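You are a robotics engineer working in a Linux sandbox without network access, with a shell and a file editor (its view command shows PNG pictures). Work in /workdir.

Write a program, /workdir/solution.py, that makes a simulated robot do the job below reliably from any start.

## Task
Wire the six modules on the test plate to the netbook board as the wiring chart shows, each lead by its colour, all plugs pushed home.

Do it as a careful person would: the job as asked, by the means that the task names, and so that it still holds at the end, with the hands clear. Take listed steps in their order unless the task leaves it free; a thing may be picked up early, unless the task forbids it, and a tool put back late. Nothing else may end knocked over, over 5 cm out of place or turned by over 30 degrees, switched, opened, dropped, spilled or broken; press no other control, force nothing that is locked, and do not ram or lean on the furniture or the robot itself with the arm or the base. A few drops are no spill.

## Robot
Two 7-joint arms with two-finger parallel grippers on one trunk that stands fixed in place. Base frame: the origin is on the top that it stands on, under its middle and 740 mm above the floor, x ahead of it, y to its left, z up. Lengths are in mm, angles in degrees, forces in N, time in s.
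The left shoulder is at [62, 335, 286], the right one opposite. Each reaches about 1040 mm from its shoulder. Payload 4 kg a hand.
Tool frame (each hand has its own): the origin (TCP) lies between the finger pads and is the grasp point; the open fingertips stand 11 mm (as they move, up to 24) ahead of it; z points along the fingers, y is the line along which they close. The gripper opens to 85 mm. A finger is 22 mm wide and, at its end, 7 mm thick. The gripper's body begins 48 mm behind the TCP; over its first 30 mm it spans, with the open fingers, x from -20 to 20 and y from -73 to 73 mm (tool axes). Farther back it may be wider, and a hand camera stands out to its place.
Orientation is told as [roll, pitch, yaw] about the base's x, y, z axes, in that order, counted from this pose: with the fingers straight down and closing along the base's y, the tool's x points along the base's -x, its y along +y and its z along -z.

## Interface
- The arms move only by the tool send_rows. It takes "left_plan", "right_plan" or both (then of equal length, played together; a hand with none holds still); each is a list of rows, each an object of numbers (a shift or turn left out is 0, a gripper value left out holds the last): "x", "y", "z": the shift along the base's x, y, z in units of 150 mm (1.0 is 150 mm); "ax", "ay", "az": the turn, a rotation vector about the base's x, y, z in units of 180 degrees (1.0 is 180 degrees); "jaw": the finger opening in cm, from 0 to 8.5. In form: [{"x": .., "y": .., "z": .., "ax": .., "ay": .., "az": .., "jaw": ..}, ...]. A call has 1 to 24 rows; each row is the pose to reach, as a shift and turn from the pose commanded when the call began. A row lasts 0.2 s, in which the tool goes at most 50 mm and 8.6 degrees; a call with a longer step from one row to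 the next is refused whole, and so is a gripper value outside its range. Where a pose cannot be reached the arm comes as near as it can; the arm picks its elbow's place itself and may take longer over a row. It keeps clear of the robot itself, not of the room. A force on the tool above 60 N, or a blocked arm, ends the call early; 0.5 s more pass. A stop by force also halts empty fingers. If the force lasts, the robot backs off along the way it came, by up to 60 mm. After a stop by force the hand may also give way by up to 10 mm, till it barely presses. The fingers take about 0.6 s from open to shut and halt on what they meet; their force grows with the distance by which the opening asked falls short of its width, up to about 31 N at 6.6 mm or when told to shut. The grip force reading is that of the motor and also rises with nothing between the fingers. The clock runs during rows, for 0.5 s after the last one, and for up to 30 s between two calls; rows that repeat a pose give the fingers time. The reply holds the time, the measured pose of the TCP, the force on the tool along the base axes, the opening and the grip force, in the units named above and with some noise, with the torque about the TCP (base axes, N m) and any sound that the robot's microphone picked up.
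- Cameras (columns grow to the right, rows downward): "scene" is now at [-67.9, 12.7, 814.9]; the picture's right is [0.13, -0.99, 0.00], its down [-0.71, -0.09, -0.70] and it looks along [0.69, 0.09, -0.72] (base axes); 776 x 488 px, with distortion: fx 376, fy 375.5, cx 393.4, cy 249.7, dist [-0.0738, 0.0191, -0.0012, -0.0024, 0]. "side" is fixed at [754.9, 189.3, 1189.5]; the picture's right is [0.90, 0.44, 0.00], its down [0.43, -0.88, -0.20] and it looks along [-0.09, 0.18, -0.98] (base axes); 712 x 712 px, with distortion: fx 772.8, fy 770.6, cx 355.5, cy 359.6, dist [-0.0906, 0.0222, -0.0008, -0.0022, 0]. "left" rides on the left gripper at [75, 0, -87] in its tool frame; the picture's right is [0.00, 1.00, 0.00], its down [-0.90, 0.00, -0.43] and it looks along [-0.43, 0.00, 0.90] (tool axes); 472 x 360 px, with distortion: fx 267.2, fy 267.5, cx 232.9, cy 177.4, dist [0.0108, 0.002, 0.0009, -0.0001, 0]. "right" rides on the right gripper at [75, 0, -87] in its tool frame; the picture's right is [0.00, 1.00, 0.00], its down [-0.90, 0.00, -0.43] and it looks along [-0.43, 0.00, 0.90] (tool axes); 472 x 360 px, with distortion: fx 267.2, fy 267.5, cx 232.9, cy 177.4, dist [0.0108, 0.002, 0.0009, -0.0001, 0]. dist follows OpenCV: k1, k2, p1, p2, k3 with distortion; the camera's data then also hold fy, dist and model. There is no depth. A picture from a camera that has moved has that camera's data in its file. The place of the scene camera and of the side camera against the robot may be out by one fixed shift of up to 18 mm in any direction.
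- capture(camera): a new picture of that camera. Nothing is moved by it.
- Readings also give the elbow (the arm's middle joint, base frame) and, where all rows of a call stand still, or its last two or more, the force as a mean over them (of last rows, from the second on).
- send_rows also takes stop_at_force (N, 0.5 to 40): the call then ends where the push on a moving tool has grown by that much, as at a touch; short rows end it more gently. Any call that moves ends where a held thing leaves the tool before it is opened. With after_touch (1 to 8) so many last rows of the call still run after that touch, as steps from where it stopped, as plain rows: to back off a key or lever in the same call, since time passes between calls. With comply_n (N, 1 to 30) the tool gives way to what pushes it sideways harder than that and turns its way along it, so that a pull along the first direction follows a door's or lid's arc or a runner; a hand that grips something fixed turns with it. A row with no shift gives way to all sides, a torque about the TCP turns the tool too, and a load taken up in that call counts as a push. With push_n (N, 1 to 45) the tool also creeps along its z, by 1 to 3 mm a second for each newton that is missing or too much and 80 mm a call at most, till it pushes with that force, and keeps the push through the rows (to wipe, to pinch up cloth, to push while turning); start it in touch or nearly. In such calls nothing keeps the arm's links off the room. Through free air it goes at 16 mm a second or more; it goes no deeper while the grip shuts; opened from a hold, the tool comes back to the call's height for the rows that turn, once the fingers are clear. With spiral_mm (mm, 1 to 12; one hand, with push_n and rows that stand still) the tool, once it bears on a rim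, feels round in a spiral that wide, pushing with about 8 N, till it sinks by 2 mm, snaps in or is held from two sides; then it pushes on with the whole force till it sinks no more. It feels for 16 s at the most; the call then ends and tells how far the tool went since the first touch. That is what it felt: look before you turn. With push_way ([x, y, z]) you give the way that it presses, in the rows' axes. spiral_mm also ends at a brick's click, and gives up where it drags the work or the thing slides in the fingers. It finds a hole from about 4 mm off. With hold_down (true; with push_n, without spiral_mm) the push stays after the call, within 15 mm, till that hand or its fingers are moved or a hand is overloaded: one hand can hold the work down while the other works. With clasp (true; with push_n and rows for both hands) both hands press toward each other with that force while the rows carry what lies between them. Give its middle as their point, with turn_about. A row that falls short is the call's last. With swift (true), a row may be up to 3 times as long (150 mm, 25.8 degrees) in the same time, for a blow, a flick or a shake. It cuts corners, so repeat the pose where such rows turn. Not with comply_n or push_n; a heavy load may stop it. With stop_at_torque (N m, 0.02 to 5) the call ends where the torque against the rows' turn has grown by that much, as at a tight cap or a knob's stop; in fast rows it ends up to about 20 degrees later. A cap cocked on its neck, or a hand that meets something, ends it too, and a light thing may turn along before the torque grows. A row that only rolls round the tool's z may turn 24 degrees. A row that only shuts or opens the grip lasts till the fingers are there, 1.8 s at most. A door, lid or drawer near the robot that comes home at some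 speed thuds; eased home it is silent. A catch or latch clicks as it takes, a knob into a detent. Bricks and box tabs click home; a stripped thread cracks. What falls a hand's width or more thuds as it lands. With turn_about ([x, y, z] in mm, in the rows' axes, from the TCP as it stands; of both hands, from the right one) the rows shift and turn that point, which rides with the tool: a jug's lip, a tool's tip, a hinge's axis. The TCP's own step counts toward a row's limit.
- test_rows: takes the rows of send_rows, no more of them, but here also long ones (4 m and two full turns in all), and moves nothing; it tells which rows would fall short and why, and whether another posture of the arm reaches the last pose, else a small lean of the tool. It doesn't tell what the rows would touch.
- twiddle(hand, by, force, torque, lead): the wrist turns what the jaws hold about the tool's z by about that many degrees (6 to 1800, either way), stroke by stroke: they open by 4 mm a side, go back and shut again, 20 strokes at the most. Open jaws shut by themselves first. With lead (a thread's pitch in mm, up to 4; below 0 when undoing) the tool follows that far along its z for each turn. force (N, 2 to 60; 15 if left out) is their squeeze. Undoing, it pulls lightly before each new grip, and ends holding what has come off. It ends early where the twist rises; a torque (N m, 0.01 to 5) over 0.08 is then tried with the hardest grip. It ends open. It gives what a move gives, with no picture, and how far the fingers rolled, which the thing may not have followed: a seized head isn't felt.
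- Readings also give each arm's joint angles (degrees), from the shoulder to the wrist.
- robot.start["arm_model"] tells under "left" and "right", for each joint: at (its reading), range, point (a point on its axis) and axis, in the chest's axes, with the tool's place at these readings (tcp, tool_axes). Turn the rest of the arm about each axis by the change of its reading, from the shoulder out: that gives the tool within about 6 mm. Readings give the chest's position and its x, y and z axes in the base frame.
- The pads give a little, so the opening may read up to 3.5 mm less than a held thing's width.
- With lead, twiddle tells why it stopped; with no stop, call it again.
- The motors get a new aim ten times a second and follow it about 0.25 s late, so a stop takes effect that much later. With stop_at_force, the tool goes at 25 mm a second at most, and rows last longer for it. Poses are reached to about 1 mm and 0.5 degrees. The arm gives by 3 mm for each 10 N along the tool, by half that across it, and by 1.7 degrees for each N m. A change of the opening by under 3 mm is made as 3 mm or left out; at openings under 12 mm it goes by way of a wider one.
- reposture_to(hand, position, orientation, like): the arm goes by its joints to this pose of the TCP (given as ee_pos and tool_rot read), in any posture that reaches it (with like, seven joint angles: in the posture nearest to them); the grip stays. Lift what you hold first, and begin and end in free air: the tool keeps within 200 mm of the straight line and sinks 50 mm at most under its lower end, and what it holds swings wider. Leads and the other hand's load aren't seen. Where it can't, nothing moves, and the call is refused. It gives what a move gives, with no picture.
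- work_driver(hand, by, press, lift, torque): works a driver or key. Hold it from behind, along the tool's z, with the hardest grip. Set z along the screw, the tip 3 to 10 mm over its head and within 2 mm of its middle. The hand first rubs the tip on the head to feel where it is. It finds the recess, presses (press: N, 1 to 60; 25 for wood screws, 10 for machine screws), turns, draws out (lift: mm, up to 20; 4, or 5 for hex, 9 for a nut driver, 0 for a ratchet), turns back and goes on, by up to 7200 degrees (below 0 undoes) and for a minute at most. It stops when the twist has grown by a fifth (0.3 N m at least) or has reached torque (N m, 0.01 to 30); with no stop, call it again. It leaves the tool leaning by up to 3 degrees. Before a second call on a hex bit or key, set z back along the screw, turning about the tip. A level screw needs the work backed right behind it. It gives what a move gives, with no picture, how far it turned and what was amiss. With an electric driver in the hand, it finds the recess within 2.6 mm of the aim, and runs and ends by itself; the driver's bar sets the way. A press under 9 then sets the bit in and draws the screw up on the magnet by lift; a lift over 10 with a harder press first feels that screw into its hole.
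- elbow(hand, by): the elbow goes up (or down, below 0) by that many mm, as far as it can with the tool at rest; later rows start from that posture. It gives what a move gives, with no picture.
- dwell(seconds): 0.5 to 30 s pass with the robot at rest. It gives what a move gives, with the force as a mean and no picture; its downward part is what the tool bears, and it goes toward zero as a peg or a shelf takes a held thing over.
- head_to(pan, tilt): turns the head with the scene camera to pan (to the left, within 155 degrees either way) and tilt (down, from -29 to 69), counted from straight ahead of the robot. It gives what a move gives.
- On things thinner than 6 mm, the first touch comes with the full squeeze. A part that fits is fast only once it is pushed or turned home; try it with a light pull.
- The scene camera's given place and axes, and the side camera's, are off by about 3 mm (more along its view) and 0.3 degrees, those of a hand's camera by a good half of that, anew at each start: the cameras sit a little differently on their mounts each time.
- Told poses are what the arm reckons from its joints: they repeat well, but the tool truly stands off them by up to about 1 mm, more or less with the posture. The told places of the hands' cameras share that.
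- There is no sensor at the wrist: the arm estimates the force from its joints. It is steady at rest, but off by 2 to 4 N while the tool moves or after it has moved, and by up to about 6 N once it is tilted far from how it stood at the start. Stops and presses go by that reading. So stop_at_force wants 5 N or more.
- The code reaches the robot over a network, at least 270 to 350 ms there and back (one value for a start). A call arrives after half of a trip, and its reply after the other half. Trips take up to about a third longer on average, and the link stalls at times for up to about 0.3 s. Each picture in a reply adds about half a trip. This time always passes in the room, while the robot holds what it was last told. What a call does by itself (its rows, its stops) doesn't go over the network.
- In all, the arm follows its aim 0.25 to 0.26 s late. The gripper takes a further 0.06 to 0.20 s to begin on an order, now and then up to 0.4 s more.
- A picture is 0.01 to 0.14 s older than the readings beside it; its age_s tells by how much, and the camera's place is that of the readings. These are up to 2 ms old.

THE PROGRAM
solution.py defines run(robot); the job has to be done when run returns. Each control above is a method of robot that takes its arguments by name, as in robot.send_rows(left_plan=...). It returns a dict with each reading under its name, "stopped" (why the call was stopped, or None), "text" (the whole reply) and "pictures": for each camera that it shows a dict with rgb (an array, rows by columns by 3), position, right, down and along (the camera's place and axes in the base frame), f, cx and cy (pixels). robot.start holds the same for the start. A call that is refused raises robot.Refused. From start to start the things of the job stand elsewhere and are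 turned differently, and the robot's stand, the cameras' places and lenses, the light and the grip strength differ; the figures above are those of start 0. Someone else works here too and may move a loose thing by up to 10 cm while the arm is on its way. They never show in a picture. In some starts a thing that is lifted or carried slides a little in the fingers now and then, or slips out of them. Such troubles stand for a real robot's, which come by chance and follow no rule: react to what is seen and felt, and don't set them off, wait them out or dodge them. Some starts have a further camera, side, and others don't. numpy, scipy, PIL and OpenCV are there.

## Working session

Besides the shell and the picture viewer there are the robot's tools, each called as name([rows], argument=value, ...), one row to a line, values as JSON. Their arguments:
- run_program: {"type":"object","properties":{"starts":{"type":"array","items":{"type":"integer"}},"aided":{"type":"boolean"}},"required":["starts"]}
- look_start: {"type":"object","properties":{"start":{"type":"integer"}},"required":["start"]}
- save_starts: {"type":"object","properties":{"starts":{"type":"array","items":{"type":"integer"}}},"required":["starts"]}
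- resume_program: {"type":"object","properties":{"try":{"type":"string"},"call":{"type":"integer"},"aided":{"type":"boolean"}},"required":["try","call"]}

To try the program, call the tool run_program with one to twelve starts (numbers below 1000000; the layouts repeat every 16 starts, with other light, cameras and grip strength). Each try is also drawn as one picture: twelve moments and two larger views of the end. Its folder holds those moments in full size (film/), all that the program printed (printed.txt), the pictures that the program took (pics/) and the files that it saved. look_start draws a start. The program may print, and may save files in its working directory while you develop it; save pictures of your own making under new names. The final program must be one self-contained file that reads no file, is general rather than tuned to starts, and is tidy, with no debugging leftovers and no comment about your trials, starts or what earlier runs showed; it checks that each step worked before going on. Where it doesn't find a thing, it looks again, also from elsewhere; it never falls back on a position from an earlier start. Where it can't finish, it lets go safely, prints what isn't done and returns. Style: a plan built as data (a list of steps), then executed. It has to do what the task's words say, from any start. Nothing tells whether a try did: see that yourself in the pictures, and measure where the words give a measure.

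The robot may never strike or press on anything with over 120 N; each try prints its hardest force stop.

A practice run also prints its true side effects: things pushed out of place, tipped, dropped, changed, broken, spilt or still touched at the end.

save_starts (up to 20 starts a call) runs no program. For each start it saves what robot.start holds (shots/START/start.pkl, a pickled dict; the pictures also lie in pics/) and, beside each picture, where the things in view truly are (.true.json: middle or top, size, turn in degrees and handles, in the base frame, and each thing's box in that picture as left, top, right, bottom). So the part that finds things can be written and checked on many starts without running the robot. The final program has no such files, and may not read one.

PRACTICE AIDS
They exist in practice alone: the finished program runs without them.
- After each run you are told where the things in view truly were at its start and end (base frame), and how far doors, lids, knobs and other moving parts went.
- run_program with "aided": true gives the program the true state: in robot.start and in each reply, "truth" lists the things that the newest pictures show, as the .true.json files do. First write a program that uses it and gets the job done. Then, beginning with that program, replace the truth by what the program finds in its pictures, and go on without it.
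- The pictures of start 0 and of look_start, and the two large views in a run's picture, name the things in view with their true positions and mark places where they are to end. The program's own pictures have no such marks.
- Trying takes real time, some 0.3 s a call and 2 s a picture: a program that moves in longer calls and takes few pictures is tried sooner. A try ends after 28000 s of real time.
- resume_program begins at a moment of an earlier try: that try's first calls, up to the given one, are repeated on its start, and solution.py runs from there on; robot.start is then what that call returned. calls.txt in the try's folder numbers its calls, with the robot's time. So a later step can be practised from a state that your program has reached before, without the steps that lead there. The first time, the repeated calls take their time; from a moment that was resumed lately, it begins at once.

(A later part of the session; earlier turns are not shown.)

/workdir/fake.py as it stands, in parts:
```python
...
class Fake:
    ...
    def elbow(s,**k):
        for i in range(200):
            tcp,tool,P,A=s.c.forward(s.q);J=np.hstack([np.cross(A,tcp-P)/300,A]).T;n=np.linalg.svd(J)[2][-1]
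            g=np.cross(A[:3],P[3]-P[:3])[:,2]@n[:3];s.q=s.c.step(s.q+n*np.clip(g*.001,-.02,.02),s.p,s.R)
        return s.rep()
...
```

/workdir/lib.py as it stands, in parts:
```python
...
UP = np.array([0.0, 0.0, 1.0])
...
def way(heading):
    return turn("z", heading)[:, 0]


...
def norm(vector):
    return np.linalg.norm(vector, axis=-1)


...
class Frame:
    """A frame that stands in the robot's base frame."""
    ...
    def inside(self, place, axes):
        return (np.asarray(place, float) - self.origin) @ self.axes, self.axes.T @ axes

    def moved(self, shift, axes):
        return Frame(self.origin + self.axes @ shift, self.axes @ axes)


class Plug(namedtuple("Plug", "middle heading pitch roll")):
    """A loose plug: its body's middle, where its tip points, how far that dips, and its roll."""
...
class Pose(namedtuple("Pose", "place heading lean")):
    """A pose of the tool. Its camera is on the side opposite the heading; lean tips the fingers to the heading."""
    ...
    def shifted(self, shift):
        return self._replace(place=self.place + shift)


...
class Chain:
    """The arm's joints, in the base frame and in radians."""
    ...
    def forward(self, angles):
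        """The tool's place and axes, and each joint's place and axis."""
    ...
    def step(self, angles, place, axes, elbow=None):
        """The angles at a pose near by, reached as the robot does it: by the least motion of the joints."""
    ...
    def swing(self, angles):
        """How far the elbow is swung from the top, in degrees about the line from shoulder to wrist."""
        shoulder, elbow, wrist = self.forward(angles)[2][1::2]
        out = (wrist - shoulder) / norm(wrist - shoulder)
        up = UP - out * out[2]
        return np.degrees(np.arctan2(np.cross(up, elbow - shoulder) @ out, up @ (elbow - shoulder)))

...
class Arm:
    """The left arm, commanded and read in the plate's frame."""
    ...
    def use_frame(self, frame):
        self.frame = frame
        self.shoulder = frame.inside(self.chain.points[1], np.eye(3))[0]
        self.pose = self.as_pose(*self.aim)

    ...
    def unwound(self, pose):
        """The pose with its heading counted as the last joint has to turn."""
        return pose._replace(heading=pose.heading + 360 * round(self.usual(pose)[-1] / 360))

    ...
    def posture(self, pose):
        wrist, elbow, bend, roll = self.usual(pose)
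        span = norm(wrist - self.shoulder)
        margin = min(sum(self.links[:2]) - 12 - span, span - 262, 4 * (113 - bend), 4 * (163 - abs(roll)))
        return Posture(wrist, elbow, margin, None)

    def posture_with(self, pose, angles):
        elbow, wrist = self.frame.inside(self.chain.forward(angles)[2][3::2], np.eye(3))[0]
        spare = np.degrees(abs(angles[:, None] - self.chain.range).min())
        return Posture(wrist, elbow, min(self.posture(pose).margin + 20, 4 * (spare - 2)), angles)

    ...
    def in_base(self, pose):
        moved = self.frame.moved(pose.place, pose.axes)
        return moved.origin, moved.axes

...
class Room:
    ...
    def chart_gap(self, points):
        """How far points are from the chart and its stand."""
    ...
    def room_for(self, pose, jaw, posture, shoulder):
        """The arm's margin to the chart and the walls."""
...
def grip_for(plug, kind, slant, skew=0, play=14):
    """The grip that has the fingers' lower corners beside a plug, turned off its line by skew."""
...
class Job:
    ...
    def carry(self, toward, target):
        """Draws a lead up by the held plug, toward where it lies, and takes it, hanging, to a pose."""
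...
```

View /workdir/runs/032_start222/film.png

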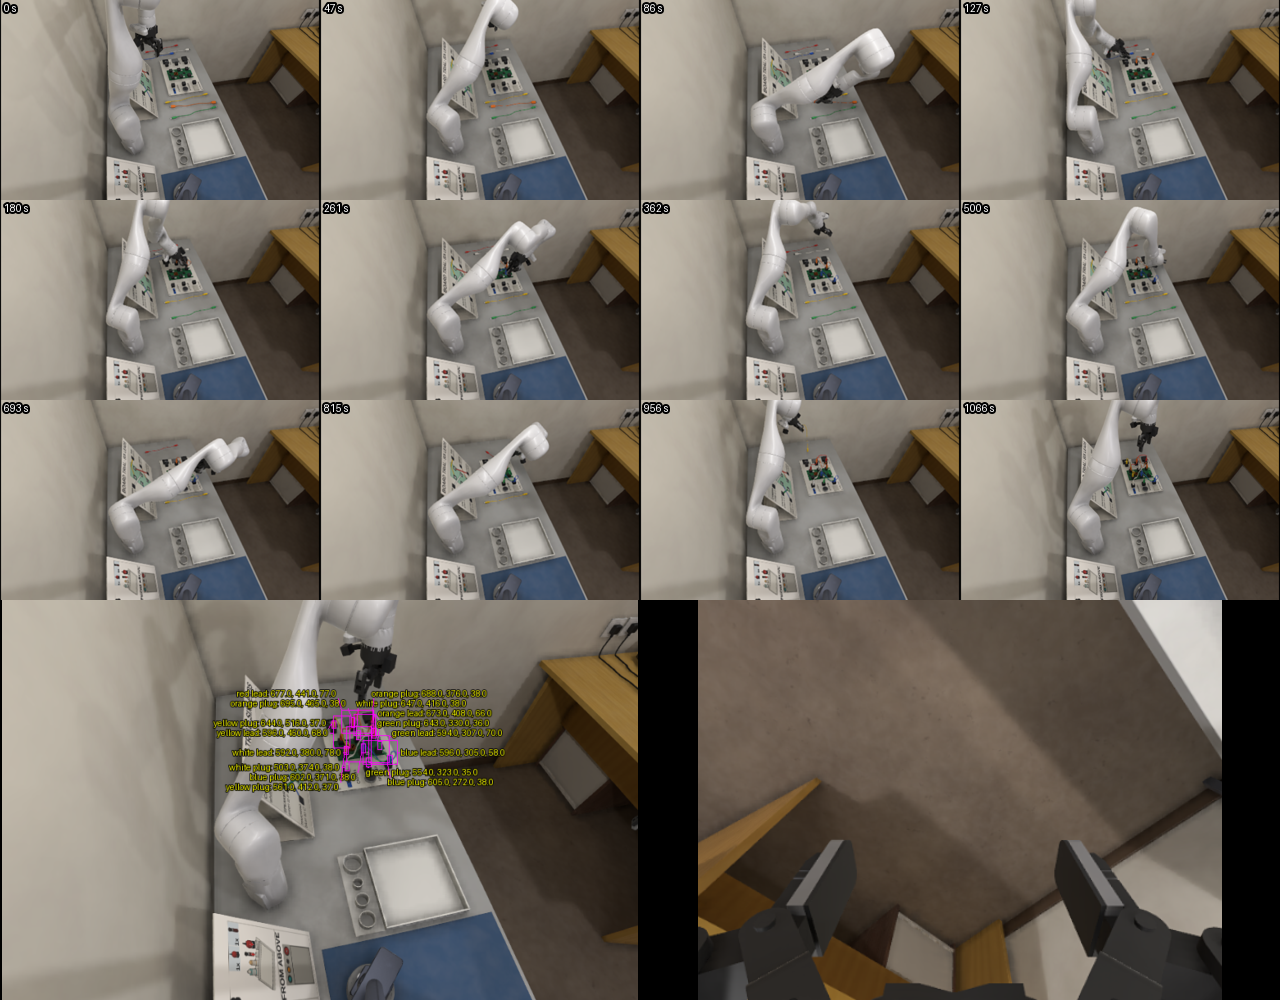

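```bash
cd /workdir; cat > tb.py <<'E'
# rebuild a Job from a trouble pickle
from fake import *
import glob
np.set_printoptions(suppress=True)
def load(run,t):
    d=pickle.load(open(f'runs/{run}/trouble_{t}.pkl','rb'));r=Fake(0);r.start=dict(d['reply'],arm_model=d['model']);r.start['chest position']=d['chest']
    r.c=Chain(r.start);r.q=np.radians(d['reply']['left_joint angles']);r.p,r.R=d['aim']
    J=Job(r);a=J.arm;a.aim=d['aim'];a.use_frame(Frame(*d['frame']));a.pose=Pose(*d['pose']);a.jaw=d['jaw'];a.mount=d['mount'];J.room.__dict__.update(d['room']);J.plate_known=True
    return J,d
E
cat > x.py <<'E'
from tb import *
def gaps(J,pose,sw,chart):
    a=J.arm;J.room.chart=np.array(chart);q=a.chain.step(a.angles,*a.in_base(pose),elbow=a.frame.moved(a.posture(pose).elbow,np.eye(3)).origin)
    for _ in range(3): q=a.chain.step(q,*a.in_base(pose),elbow=a.chain.elbow(q,sw))
    P=a.frame.inside(a.chain.forward(q)[2],np.eye(3))[0];L=np.linspace(P[1],P[3],43);g=J.room.chart_gap(L)
    print('q',np.degrees(q).round(),'shoulder',P[1].round(),'elbow',P[3].round(),'min gap',g.min().round(),'at',g.argmin()*10,'room_for',J.room.room_for(pose,35,a.posture_with(pose,q),a.shoulder).round(),'usual',J.room.room_for(pose,35,a.posture(pose),a.shoulder).round(),'span',norm(P[5]-P[1]).round())
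J,d=load('032_start222',386)
gaps(J,Pose(np.array([258.8,-118.3,56.1]),101,-52),3,(-102.5,208,-2.25))
gaps(J,Pose(np.array([260.2,-117.9,30.1]),101,-52),2,(-102.5,208,-2.25))
gaps(J,Pose(np.array([256.6,-102.4,68.6]),101,-52),2,(-102.5,208,-2.25))
gaps(J,Pose(np.array([259.3,-132.6,54.4]),100,-58),18,(-68,197,-1))
gaps(J,Pose(np.array([259.6,-133.6,29.6]),100,-58),17,(-68,197,-1))
print('no contact, 106:');gaps(J,Pose(np.array([258,-133.6,25]),110,-58),21,(-71.5,195,-.75))
print(d['move'])
E
python3 x.py
```

```text
q [-24.  77.   5.  37. -65.  53.  94.] shoulder [-442.  360.  286.] elbow [-58. 214. 378.] min gap 89.0 at 110 room_for 16.0 usual 23.0 span 697.0
q [-24.  80.   4.  36. -65.  52.  95.] shoulder [-442.  360.  286.] elbow [-54. 215. 358.] min gap 83.0 at 110 room_for 9.0 usual 17.0 span 701.0
q [-25.  75.   4.  41. -65.  53.  96.] shoulder [-442.  360.  286.] elbow [-59. 225. 396.] min gap 91.0 at 100 room_for 19.0 usual 27.0 span 690.0
q [-20.  81.  20.  37. -88.  60. 102.] shoulder [-442.  360.  286.] elbow [-63. 188. 353.] min gap 92.0 at 140 room_for 19.0 usual 21.0 span 699.0
q [-21.  83.  19.  35. -88.  59. 103.] shoulder [-442.  360.  286.] elbow [-60. 190. 334.] min gap 85.0 at 150 room_for 13.0 usual 16.0 span 703.0
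no contact, 106:
q [ -15.   78.   23.   52. -102.   51.  112.] shoulder [-441.  360.  286.] elbow [-84. 155. 372.] min gap 102.0 at 130 room_for 28.0 usual 28.0 span 664.0
[(array([ 118.03646545, -102.72881295,  220.18453432]), 270, 38), [[(array([254.03911673,   7.61674689, 340.        ]), np.float64(101.47006866937579), -20), (array([106.23281891, -92.45593165, 325.        ]), 270, 38)], [(array([254.03911673,   7.61674689, 340.        ]), np.float64(101.47006866937579), -20), (array([180.13596782, -42.41959238, 332.5       ]), np.float64(185.7350343346879), 0), (array([106.23281891, -92.45593165, 325.        ]), 270, 38)]]]
```

View /workdir/runs/032_start222/film/06_362s.png

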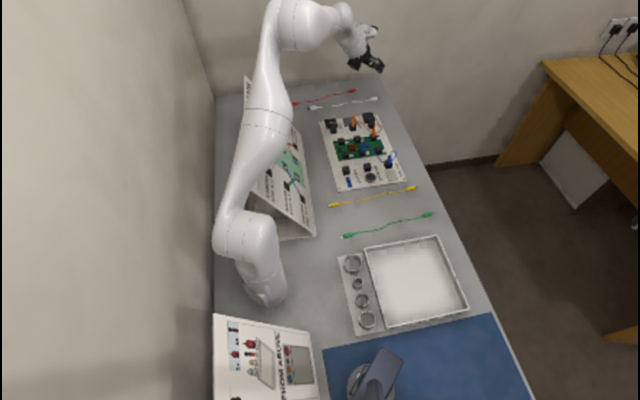

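```bash
cd /workdir; awk '$2>80 && $2<135' runs/032_start221/calls.txt | tr '\n' ';'; cat > x.py <<'E'
from tb import *
J,d=load('032_start221',112);a=J.arm
print(d['reply']['left_joint angles'],d['reply']['text'][:0]);print(d['move'][0],d['move'][1][0])
# replay from the pick
g=grip_for(Plug(np.array([-252.7,-110.9,4.5]),-78.9,0,0),'flat',50);p=a.unwound(g.pose).shifted(UP*50-way(-78.9)*15)
_go=Arm.go
def go(s,*x,**k): _go(s,*x,**k);print('  go',s.pose.place.round(),round(s.pose.heading),round(s.pose.lean),np.degrees(s.angles).round(),round(s.chain.swing(s.angles)),s.reply['clock'])
Arm.go=go
_t=Arm.tidy
def td(s): _t(s);print('  tidy',np.degrees(s.angles).round())
Arm.tidy=td
for q0 in ([0,35,20,70,-10,80,50],[-60,35,70,70,-10,80,50]):
  r=J.robot;a.pose=p;a.aim=r.p,r.R=a.in_base(p);r.q=a.chain.step(np.radians(q0),*a.aim,elbow=a.frame.moved(a.posture(p).elbow,np.eye(3)).origin);r.t=88;a.reply=r.rep();print(np.degrees(r.q).round())
  J.carry(-110*way(-78.9),Pose(*d['move'][0]))
E
python3 x.py | grep -v dev
```

```text
37 80.7 s send_rows;38 82.2 s send_rows;39 83.7 s send_rows;40 86.0 s send_rows;41 87.6 s send_rows;42 93.2 s send_rows;43 100.0 s reposture_to;44 101.8 s reposture_to;45 104.5 s send_rows;46 106.2 s reposture_to;47 107.9 s reposture_to;48 112.1 s send_rows;49 113.3 s send_rows;50 117.0 s send_rows;51 119.1 s send_rows;52 121.1 s send_rows;53 123.6 s send_rows;54 126.8 s send_rows;[-175.3, -63.5, -91.6, 43.9, -92.4, 117.4, -69.4] 
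(array([196.41814145, -92.75093613, 218.35339151]), 270, 50) [(array([-279.60698303,   26.08813262,  290.        ]), np.float64(101.07619970133642), -20), (array([176.77632731, -83.47584251, 275.        ]), 270, 50)]
[  39.   40.   35.  138. -134.   47.  148.]
  go [196. -93. 218.] 270 50 [-16.  63.  37.  43. -83.  80. -86.] 32 97.8
[  39.   40.   35.  138. -134.   47.  148.]
  go [196. -93. 218.] 270 50 [-16.  63.  37.  43. -83.  80. -86.] 32 97.8
```

```bash
cd /workdir; wc -l src/*.py; cat src/a_base.py src/c_arm.py
```

```text
  108 src/a_base.py
  336 src/b_see.py
  464 src/c_arm.py
  206 src/d_job.py
  416 src/e_job.py
   62 src/f_run.py
 1592 total
"""Wire the six modules of the test plate to the netbook board, as the wiring chart shows.

The left arm does the work. It finds the plate, reads the chart, and then, lead by lead, picks
one plug up with the fingers slanted along it, lays the other end on a free part of the bench,
pushes the first plug home, and does the same with the second.

Lengths are in mm and angles in degrees. Unless said otherwise, places are in the plate's frame:
the origin is on the bench under the plate's middle, x runs from CAMERA to FAN, y toward the chart.
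"""
from collections import namedtuple
from contextlib import contextmanager, suppress
from functools import lru_cache
from itertools import islice, permutations, product

import cv2
import numpy as np
from scipy.optimize import least_squares
from scipy.spatial.transform import Rotation

# ---------------------------------------------------------------- the parts

Socket = namedtuple("Socket", "x y kind")
MODULES = {
    "CAMERA": Socket(-100, 72, "flat"), "FAN": Socket(100, 72, "barrel"),
    "SPEAKER": Socket(-100, 0, "jack"), "DRIVE": Socket(100, 0, "flat"),
    "TOUCHPAD": Socket(-100, -72, "flat"), "CHARGER": Socket(100, -72, "barrel"),
}
BOARD = {
    "A": Socket(-32, 58, "barrel"), "B": Socket(32, 58, "barrel"),
    "C": Socket(-32, 0, "flat"), "D": Socket(32, 0, "flat"),
    "E": Socket(-32, -58, "jack"), "F": Socket(32, -58, "flat"),
}
SOCKETS = {**MODULES, **BOARD}
SOCKET_TOP = 30.4
PLATE_HALF = (170, 115)
BENCH = (-385, 415, -203, 500)      # the free top round the plate: left, right, front, back

Shape = namedtuple("Shape", "wide thick tip bevel")
SHAPES = {"flat": Shape(17, 9, 9, 0.8), "barrel": Shape(11, 11, 10, 2.0), "jack": Shape(11, 11, 14, 2.0)}
BODY, RELIEF, CABLE = 26, 10, 215   # lengths of a plug's body, of its strain relief and of a cable
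SEATED = 42.0                       # height of the body's middle when a plug is home

HUES = {"red": 0, "orange": 23, "yellow": 47, "green": 137, "blue": 222}
COLOURS = list(HUES) + ["white"]

CHART_SIZE, CHART_LEAN = (420, 300), 60
CHART_SCALE, CHART_MIDDLE = 1.1, 130    # the chart draws the sockets to this scale, this far up

UP = np.array([0.0, 0.0, 1.0])
TOOL_DOWN = np.diag([-1.0, 1.0, -1.0])
CAMERA_PLACE = np.array([75.0, 0.0, -87.0])
CAMERA_AXIS = np.array([-0.431, 0.0, 0.902])


class Trouble(Exception):
    """A step did not work out."""


# ---------------------------------------------------------------- geometry

def turn(axis, degrees):
    c, s = np.cos(np.radians(degrees)), np.sin(np.radians(degrees))
    if axis == "x":
        return np.array([[1, 0, 0], [0, c, -s], [0, s, c]])
    if axis == "y":
        return np.array([[c, 0, s], [0, 1, 0], [-s, 0, c]])
    return np.array([[c, -s, 0], [s, c, 0], [0, 0, 1]])


def way(heading):
    return turn("z", heading)[:, 0]


def bearing(vector):
    return np.degrees(np.arctan2(vector[1], vector[0]))


def wrap(degrees):
    return (degrees + 180) % 360 - 180


def norm(vector):
    return np.linalg.norm(vector, axis=-1)


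def mouth(name):
    return np.array([SOCKETS[name].x, SOCKETS[name].y, SOCKET_TOP])


class Frame:
    """A frame that stands in the robot's base frame."""

    def __init__(self, origin=(0, 0, 0), axes=np.eye(3)):
        self.origin, self.axes = np.array(origin, float), np.array(axes)

    def inside(self, place, axes):
        return (np.asarray(place, float) - self.origin) @ self.axes, self.axes.T @ axes

    def moved(self, shift, axes):
        return Frame(self.origin + self.axes @ shift, self.axes @ axes)


class Plug(namedtuple("Plug", "middle heading pitch roll")):
    """A loose plug: its body's middle, where its tip points, how far that dips, and its roll."""

    @property
    def axes(self):
        return turn("z", self.heading) @ turn("y", self.pitch) @ turn("x", self.roll)


# ---------------------------------------------------------------- the arm

class Pose(namedtuple("Pose", "place heading lean")):
    """A pose of the tool. Its camera is on the side opposite the heading; lean tips the fingers to the heading."""

    @property
    def axes(self):
        return turn("z", self.heading) @ turn("y", -self.lean) @ TOOL_DOWN

    @classmethod
    def putting(cls, point, place, heading, lean):
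        """The pose that has a point of the tool at a place."""
        return cls(place - cls(None, heading, lean).axes @ point, heading, lean)

    @classmethod
    def viewing(cls, target, distance, heading, lean, rise=0):
        """The pose whose camera sees the target so many degrees above the picture's middle."""
        return cls.putting(CAMERA_PLACE + distance * turn("y", rise) @ CAMERA_AXIS, target, heading, lean)

    def at(self, point):
        return self.place + point @ self.axes.T

    def shifted(self, shift):
        return self._replace(place=self.place + shift)


def between(poses, step, turn_step):
    """The poses along a path after its first, no farther apart than the steps."""
    for a, b in zip(poses, poses[1:]):
        swing = np.hypot(b.heading - a.heading, b.lean - a.lean)
        count = int(np.ceil(max(norm(b.place - a.place) / step, swing / turn_step, 1e-6)))
        for share in np.arange(1, count + 1) / count:
            yield Pose(*(x + (y - x) * share for x, y in zip(a, b)))


Posture = namedtuple("Posture", "wrist elbow margin angles")    # margin: by how many mm the pose is in reach
SWING_BEST, SWING_PLAY = 21, 26     # the elbow's swing from the top toward the front, away from the wall
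SWING_FLOOR = 120                   # with the tool below this height the elbow is left alone


class Chain:
    """The arm's joints, in the base frame and in radians."""

    def __init__(self, start):
        model, chest = start["arm_model"]["left"], np.array(start["chest position"])
        self.zero, self.range = np.radians(model["at"]), np.radians(model["range"])
        self.points, self.tcp = model["point"] + chest, model["tcp"] + chest
        self.axes = model["axis"] / norm(np.array(model["axis"]))[:, None]
        self.tool = Rotation.from_matrix(np.transpose(model["tool_axes"])).as_matrix()

    def forward(self, angles):
        """The tool's place and axes, and each joint's place and axis."""
        swings = Rotation.from_rotvec(self.axes * (angles - self.zero)[:, None]).as_matrix()
        total, shift, points, axes = np.eye(3), np.zeros(3), [], []
        for point, axis, swing in zip(self.points, self.axes, swings):
            points.append(total @ point + shift)
            axes.append(total @ axis)
            total = total @ swing
            shift = points[-1] - total @ point
        return total @ self.tcp + shift, total @ self.tool, np.array(points), np.array(axes)

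    def step(self, angles, place, axes, elbow=None):
        """The angles at a pose near by, reached as the robot does it: by the least motion of the joints."""
        for _ in range(3 if elbow is None else 40):
            tcp, tool, points, hinges = self.forward(angles)
            error = np.append((place - tcp) / 300, Rotation.from_matrix(axes @ tool.T).as_rotvec())
            slopes = np.hstack([np.cross(hinges, tcp - points) / 300, hinges])
            if elbow is not None:
                error = np.append(error, (elbow - points[3]) / 1500)
                slopes = np.hstack([slopes, np.cross(hinges, points[3] - points) * (np.arange(7) < 3)[:, None] / 1500])
            change = np.linalg.solve(slopes @ slopes.T + 1e-3 * np.eye(7), slopes @ error)
            angles = np.clip(angles + change / max(1, abs(change).max() / 0.3), *self.range.T)
        return angles

    def swing(self, angles):
        """How far the elbow is swung from the top, in degrees about the line from shoulder to wrist."""
        shoulder, elbow, wrist = self.forward(angles)[2][1::2]
        out = (wrist - shoulder) / norm(wrist - shoulder)
        up = UP - out * out[2]
        return np.degrees(np.arctan2(np.cross(up, elbow - shoulder) @ out, up @ (elbow - shoulder)))

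    def elbow(self, angles, swing):
        """Where the elbow is with another swing."""
        shoulder, elbow, wrist = self.forward(angles)[2][1::2]
        about = (wrist - shoulder) / norm(wrist - shoulder) * (swing - self.swing(angles))
        return shoulder + Rotation.from_rotvec(about, degrees=True).apply(elbow - shoulder)


class Arm:
    """The left arm, commanded and read in the plate's frame."""

    def __init__(self, robot):
        self.robot, self.mount, self.jaw = robot, np.zeros(6), 85
        self.chain = Chain(robot.start)
        shoulder, elbow, wrist = self.chain.points[1::2]
        self.links = norm(elbow - shoulder), norm(wrist - elbow), norm(self.chain.tcp - wrist)
        self.reply, self.sounds = robot.start, ""
        self.aim = self.told()
        self.use_frame(Frame())

    def told(self):
        angles = Rotation.from_euler("xyz", self.reply["left_tool_rot"], degrees=True)
        return np.array(self.reply["left_ee_pos"], float), angles.as_matrix() @ TOOL_DOWN

    def use_frame(self, frame):
        self.frame = frame
        self.shoulder = frame.inside(self.chain.points[1], np.eye(3))[0]
        self.pose = self.as_pose(*self.aim)

    def as_pose(self, place, axes):
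        place, axes = self.frame.inside(place, axes)
        heading = bearing(axes[:, 1]) - 90
        lean = np.degrees(np.arctan2(axes[:, 2] @ way(heading), -axes[2, 2]))
        return self.unwound(Pose(place, heading, lean))

    def unwound(self, pose):
        """The pose with its heading counted as the last joint has to turn."""
        return pose._replace(heading=pose.heading + 360 * round(self.usual(pose)[-1] / 360))

    def usual(self, pose):
        """The wrist and the elbow in the usual posture, with the wrist's bend and the last joint's angle."""
        upper, fore, hand = self.links
        axes = pose.axes
        wrist = pose.place - hand * axes[:, 2]
        span = norm(wrist - self.shoulder)
        out = (wrist - self.shoulder) / span
        along = min((upper ** 2 - fore ** 2 + span ** 2) / (2 * span), upper)
        front = np.array([out[1], -out[0], 0]) / norm(out[:2])
        aside = np.sin(np.radians(SWING_BEST)) * front + np.cos(np.radians(SWING_BEST)) * np.cross(front, out)
        elbow = self.shoulder + along * out + np.sqrt(upper ** 2 - along ** 2) * aside
        forearm = (wrist - elbow) @ axes
        bend = np.degrees(np.arctan2(norm(forearm[:2]), forearm[2]))
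        roll = 180 - pose.heading + bearing(pose.place - self.shoulder)
        return wrist, elbow, bend, roll + wrap(-bearing(forearm) - roll) * min(bend / 30, 1)

    def posture(self, pose):
        wrist, elbow, bend, roll = self.usual(pose)
        span = norm(wrist - self.shoulder)
        margin = min(sum(self.links[:2]) - 12 - span, span - 262, 4 * (113 - bend), 4 * (163 - abs(roll)))
        return Posture(wrist, elbow, margin, None)

    def posture_with(self, pose, angles):
        elbow, wrist = self.frame.inside(self.chain.forward(angles)[2][3::2], np.eye(3))[0]
        spare = np.degrees(abs(angles[:, None] - self.chain.range).min())
        return Posture(wrist, elbow, min(self.posture(pose).margin + 20, 4 * (spare - 2)), angles)

    def foresee(self, last, angles, path):
        """The postures along a path from a pose; None stands where the elbow is to be brought back first."""
        for pose in path:
            ahead = self.chain.step(angles, *self.in_base(pose))
            play = SWING_PLAY if pose.place[2] > SWING_FLOOR else SWING_PLAY / 2
            if last.place[2] > SWING_FLOOR and abs(self.chain.swing(ahead) - SWING_BEST) > play:
                angles = self.chain.step(angles, *self.in_base(last), elbow=self.chain.elbow(angles, SWING_BEST))
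                ahead = self.chain.step(angles, *self.in_base(pose))
                yield last, None
            angles, last = ahead, pose
            yield pose, self.posture_with(pose, angles)

    def reposture(self, angles):
        place, axes = self.aim
        turned = Rotation.from_matrix(axes @ TOOL_DOWN).as_euler("xyz", degrees=True)
        self.reply = self.robot.reposture_to(hand="left", position=place.tolist(), orientation=turned.tolist(),
                                             like=np.degrees(angles).tolist())
        if self.reply["stopped"]:
            self.halt(self.reply["stopped"])

    def tidy(self):
        """Swings the elbow back to its best place, in steps that hardly move the tool."""
        swing = self.chain.swing(self.angles)
        for goal in np.linspace(swing, SWING_BEST, 1 + round(abs(swing - SWING_BEST) / 12))[1:]:
            self.reposture(self.chain.step(self.angles, *self.aim, elbow=self.chain.elbow(self.angles, goal)))

    def unwind(self, always=False):
        """Takes the usual posture, if the wrist has flipped out of it."""
        usual = np.radians([0, 35, 20, 70, -10, 80, 150 - self.pose.heading])
        usual = self.chain.step(usual, *self.aim, elbow=self.chain.elbow(self.angles, SWING_BEST))
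        if always or np.degrees(abs(usual - self.angles)).max() > 45:
            self.reposture(usual)

    def steer(self, poses, speed=200, jaw=None):
        """Moves through the poses, and stops on the way where the elbow would stray."""
        leg, path = [], between([self.pose, *poses], speed / 5.01, min(speed / 23, 7.9))
        for pose, posture in list(self.foresee(self.pose, self.angles, path)):
            if posture:
                leg.append(pose)
                continue
            if leg:
                self.go(*leg, speed=speed, jaw=jaw)
            self.tidy()
            leg = []
        self.go(*leg, speed=speed, jaw=jaw)

    @property
    def actual(self):
        return self.as_pose(*self.told())

    @property
    def angles(self):
        return np.radians(self.reply["left_joint angles"])

    @property
    def force(self):
        return np.array(self.reply["left_wrist_force"]) @ self.frame.axes

    @property
    def gap(self):
        return self.reply["left_finger_gap"]

    def in_base(self, pose):
        moved = self.frame.moved(pose.place, pose.axes)
        return moved.origin, moved.axes

    def rows(self, poses):
        rows = []
        for place, axes in map(self.in_base, poses):
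            swing = Rotation.from_matrix(axes @ self.aim[1].T).as_rotvec(degrees=True)
            values = [*(place - self.aim[0]) / 150, *swing / 180, self.jaw / 10]
            rows.append(dict(zip(("x", "y", "z", "ax", "ay", "az", "jaw"), map(float, values))))
        return rows

    def go(self, *poses, speed=200, jaw=None, rest=1, slack=10):
        """Moves through the poses at so many mm a second, and waits so many rows at the last."""
        self.jaw = self.jaw if jaw is None else jaw
        path = list(between([self.pose, *(poses or [self.pose])], speed / 5, min(speed / 22, 8)))
        path += path[-1:] * rest
        for part in np.array_split(np.arange(len(path)), -(-len(path) // 24)):
            self.reply = self.robot.send_rows(left_plan=self.rows([path[index] for index in part]))
            self.sounds += "".join(line for line in self.reply["text"].splitlines() if line.startswith("heard"))
            self.pose = path[part[-1]]
            self.aim = self.in_base(self.pose)
            place, axes = self.told()
            askew = np.degrees(Rotation.from_matrix(axes @ self.aim[1].T).magnitude())
            fell_short = "out of reach" in self.reply["text"]
            if self.reply["stopped"] or fell_short or norm(place - self.aim[0]) > slack or askew > 5:
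                self.halt(self.reply["stopped"] or "the arm fell short")

    def halt(self, why):
        self.aim, self.pose = self.told(), self.actual
        raise Trouble(why)

    def settle(self, pose, point):
        """Goes to a pose close by and trims it till a point of the tool is in its place."""
        self.go(pose, speed=60, rest=2)
        for _ in range(3):
            error = pose.at(point) - self.placed(point)
            if norm(error) < 0.35:
                break
            self.go(self.pose.shifted(error), speed=60, rest=2)

    def placed(self, point):
        """Where a point of the tool is, by the readings."""
        place, axes = self.frame.inside(*self.told())
        return place + axes @ point

    def look(self):
        return View(self.robot.capture(camera="left")["pictures"]["left"], self.frame, self.mount)


def finger_end(jaw):
    """How far the fingertips stand ahead of the TCP; they swing back as they open."""
    return np.sqrt(57 ** 2 - (jaw / 2 - 6) ** 2) - 33


@lru_cache
def hand_boxes(jaw):
    """The hand as rounded boxes in the tool's frame, mirrored in y: x, y and z ranges and a radius."""
    side, end = jaw / 2, finger_end(jaw)
    return np.array([
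        (-11, 11, side, side + 7, end - 38, end, 0),                    # pad
        (-7, 7, side + 7, side + 14, end - 38, end - 4, 0),             # finger
        (-10, 10, side + 4, side + 26, -40, end - 42, 4),               # finger joint
        (-14, 14, 0, 56 + side / 4, -88, -50, 6),                       # knuckles
        (-12, 12, 0, 14, -150, -118, 26),                               # gripper body
        (0, 0, 0, 0, -320, -190, 48),                                   # wrist
        (30, 62, 0, 35, -172, -138, 12),                                # wrist housing
        (35, 68, 0, 4, -122, -108, 3),                                  # camera stalk
        (75, 87, 0, 1, -106, -94, 13),                                  # camera
    ], float)


@lru_cache
def hand_corners(jaw):
    return np.array([(*corner, box[6]) for box in hand_boxes(jaw) for side in (1, -1)
                     for corner in product(box[0:2], [side * box[3]], box[4:6])])


def clearance(pose, jaw, balls):
    """The least distance between the hand and some balls (rows of x, y, z and radius)."""
    local = (balls[:, :3] - pose.place) @ pose.axes
    near = (abs(local[:, :2]) < 150).all(1) & (local[:, 2] < 80)
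    if not near.any():
        return 50.0
    local, boxes = local[near], hand_boxes(jaw)[:, None]
    local[:, 1] = abs(local[:, 1])
    beyond = np.maximum(boxes[..., 0:6:2] - local, local - boxes[..., 1:6:2])
    distance = norm(np.maximum(beyond, 0)) + np.minimum(beyond.max(-1), 0) - boxes[..., 6] - balls[near, 3]
    return min(distance.min(), 50.0)


# ---------------------------------------------------------------- the room

def balls_at(points, radius):
    points = np.reshape(points, (-1, 3))
    return np.column_stack([points, np.full(len(points), radius)])


def level_gap(balls, points):
    """How near some points come to the balls' middles, seen from above."""
    return norm(balls[:, None, :2] - np.reshape(points, (-1, 3))[:, :2]).min(initial=np.inf)


def seated_plug(name):
    return np.array([(*mouth(name) + UP * height, radius) for height, radius in ((8, 8), (17, 8), (26, 4), (33, 3))])


def sag(a, b):
    """The rough course of a cable between two seated plugs: it bends over above each and sags between them."""
    share = np.linspace(0, 1, 15)[:, None]
    return (mouth(a) * (1 - share) + mouth(b) * share) * [1, 1, 0] + UP * (72 + 16 * np.cos(2 * np.pi * share))


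def trailing(socket, place):
    """The rough course of a cable from a seated plug to one that lies on the bench."""
    share = np.linspace(0.03, 0.6, 14)[:, None]
    height = np.interp(share, (0, 0.05, 0.13, 0.23, 0.4, 0.6), (65, 82, 85, 68, 36, 14))
    return (mouth(socket) * (1 - share) + place * share) * [1, 1, 0] + UP * height


class Room:
    """What the hand has to keep clear of."""

    def __init__(self):
        self.chart, self.wiring, self.seated = None, {}, set()
        self.lying, self.trail, self.failures = {}, np.zeros((0, 3)), []
        fixed = [balls_at(level_grid(mouth(name), 7, 7, SOCKET_TOP - 4), 4) for name in SOCKETS]
        fixed += [balls_at(level_grid((1.36 * x, y), 18, 9, 24), 5) for x, y, _ in MODULES.values()]
        plate = level_grid((0, 0), np.subtract(PLATE_HALF, 3), 4, 5)
        fixed += [balls_at(edge, 3.5) for edge in (plate[0], plate[-1], plate[:, 0], plate[:, -1])]
        fixed.append(balls_at(level_grid((BENCH[0] - 150, 0), (144, 140), 12, 32), 8))
        self.fixed = np.vstack(fixed)

    @contextmanager
    def trying(self, place):
        """Remembers a plug's place if what is tried with it fails."""
        try:
            yield
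        except Trouble:
            self.failures.append(place)
            raise

    def ill_luck(self, place):
        """What it costs to try a plug at a place where that has failed before."""
        return (0, 4, np.inf)[min(sum(norm((place - other)[:2]) < 25 for other in self.failures), 2)]

    def chart_gap(self, points):
        """How far points are from the chart and its stand."""
        if self.chart is None:
            return np.full(len(points), np.inf)
        x, y, z = ((points - [*self.chart[:2], 0]) @ turn("z", self.chart[2])).T
        lean = np.radians(CHART_LEAN)
        beyond = np.array([abs(x) - CHART_SIZE[0] / 2, z * np.cos(lean) - y * np.sin(lean),
                           z - CHART_SIZE[1] * np.sin(lean), y - CHART_SIZE[1] * np.cos(lean) - 30]).T
        return norm(np.maximum(beyond, 0)) + np.minimum(beyond.max(1), 0)

    def chart_hides(self, eye, points):
        """Which points lie behind the chart, as seen from somewhere."""
        axes = turn("z", self.chart[2]) @ turn("x", CHART_LEAN)
        eye, points = ((place - [*self.chart[:2], 0]) @ axes for place in (eye, points))
        share = eye[2] / (eye[2] - points[..., 2:] + 1e-9)
        across, up, _ = np.moveaxis(eye + share * (points - eye), -1, 0)
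        return (abs(share[..., 0] - 0.5) < 0.5) & (abs(across) < CHART_SIZE[0] / 2 + 6) & (up < CHART_SIZE[1] + 6) & (up > -6)

    def hard(self):
        return np.vstack([self.fixed, *map(seated_plug, self.seated)])

    def cables(self):
        cables = [balls_at(sag(*pair), 4) for pair in self.wiring.values() if self.seated >= set(pair)]
        return np.vstack([balls_at(self.trail, 4), *cables])

    def tall(self):
        """The seated plugs and their cables."""
        return np.vstack([self.cables(), *map(seated_plug, self.seated)])

    def loose(self, but=None):
        return np.vstack([np.zeros((0, 4))] + [balls for colour, balls in self.lying.items() if colour != but])

    def free(self, points):
        """Which points are over the bare bench."""
        x, y = points[..., 0], points[..., 1]
        on_bench = (x > BENCH[0]) & (x < BENCH[1] - 6) & (y > BENCH[2]) & (y < BENCH[3])
        off_plate = (abs(x) > PLATE_HALF[0]) | (abs(y) > PLATE_HALF[1])
        return on_bench & off_plate & (self.chart_gap(points.reshape(-1, 3)).reshape(x.shape) > 3)

    def free_in(self, view):
        """The test for points that are over the bare bench and in a view's sight."""
        return lambda points: self.free(points) & ~self.chart_hides(view.place, points)

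    def gap_at(self, points, colour):
        """How much bare bench is round some points, up to 30 mm."""
        x, y = points[:, 0], points[:, 1]
        gaps = [x - BENCH[0], BENCH[1] - x, y - BENCH[2], self.chart_gap(points),
                np.maximum(abs(x) - PLATE_HALF[0], abs(y) - PLATE_HALF[1])]
        others = self.loose(but=colour)
        return (norm(others[:, None, :2] - points[:, :2]) - others[:, 3:] - 12).min(initial=min(np.min(gaps), 30))

    def room_for(self, pose, jaw, posture, shoulder):
        """The arm's margin to the chart and the walls."""
        wrist, elbow, corners = posture.wrist, posture.elbow, hand_corners(jaw)
        limbs = np.vstack([np.linspace(pose.at(-190 * UP), wrist, 4), np.linspace(wrist, elbow, 6)])
        balls = np.vstack([np.column_stack([pose.at(corners[:, :3]), corners[:, 3]]), balls_at(limbs, 50),
                           balls_at(np.linspace(elbow, shoulder, 8)[:-2], 75)])
        gaps = np.min([self.chart_gap(balls[:, :3]), BENCH[1] + 12 - balls[:, 0], BENCH[3] + 12 - balls[:, 1]], 0)
        return (gaps - balls[:, 3]).min()


class Router:
    """Finds ways for the hand that keep in reach, clear of the room, and among the allowed poses."""

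    def __init__(self, arm, room, jaw, allowed=lambda pose: True):
        self.arm, self.room, self.jaw, self.allowed = arm, room, jaw, allowed
        self.hard, self.cables = room.hard(), room.cables()
        self.chance = np.random.default_rng(int(arm.reply["clock"]))

    def margins(self, pose, posture):
        """How far a pose is from the end of the reach, the chart and walls, the bench, hard things and cables."""
        corners = hand_corners(self.jaw)
        return np.array([posture.margin, self.room.room_for(pose, self.jaw, posture, self.arm.shoulder),
                         (pose.at(corners[:, :3])[:, 2] - corners[:, 3]).min(),
                         clearance(pose, self.jaw, self.hard), clearance(pose, self.jaw, self.cables)])

    def ways(self, vias, target):
        """Paths that pass near some poses; they come no nearer to anything than is usual, or than their ends are."""
        def fine(pose, posture, spare=0):
            return self.allowed(pose) and (self.margins(pose, posture) >= least + spare).all()

        def stand_ins(via):
            for spread in np.linspace(0, 1, 16):
                noises = self.chance.normal(size=(15, 5)) * spread * [110, 110, 50, 50, 30]
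                poses = (Pose(via.place + noise[:3], via.heading + noise[3], via.lean + noise[4]) for noise in noises)
                yield from islice((pose for pose in poses if fine(pose, arm.posture(pose), 6)), 1)

        def onward(last, angles, stage):
            if stage == len(stages):
                yield []
                return
            for pose in list(stages[stage]):
                path = list(between([last, pose], 25, 7))
                if not all(self.allowed(step) and arm.posture(step).margin >= least[0] - 20 for step in path):
                    continue
                for step, posture in arm.foresee(last, angles, path):
                    if posture and not fine(step, posture):
                        break
                else:
                    yield from ([pose, *rest] for rest in onward(pose, posture.angles, stage + 1))
                    stages[stage] = [other for other in stages[stage] if other is not pose or pose is target]

        arm = self.arm
        ends = np.min([self.margins(arm.pose, arm.posture_with(arm.pose, arm.angles)),
                       *(self.margins(pose, arm.posture(pose)) for pose in (arm.pose, target))], 0)
        least = np.minimum(ends - [1, 2, 0.5, 1, 15], [0, 12, 20, 8, 8])
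        stages = [list(stand_ins(via)) for via in vias] + [[target] * int(arm.posture(target).margin > 0)]
        return onward(arm.pose, arm.angles, 0)
```

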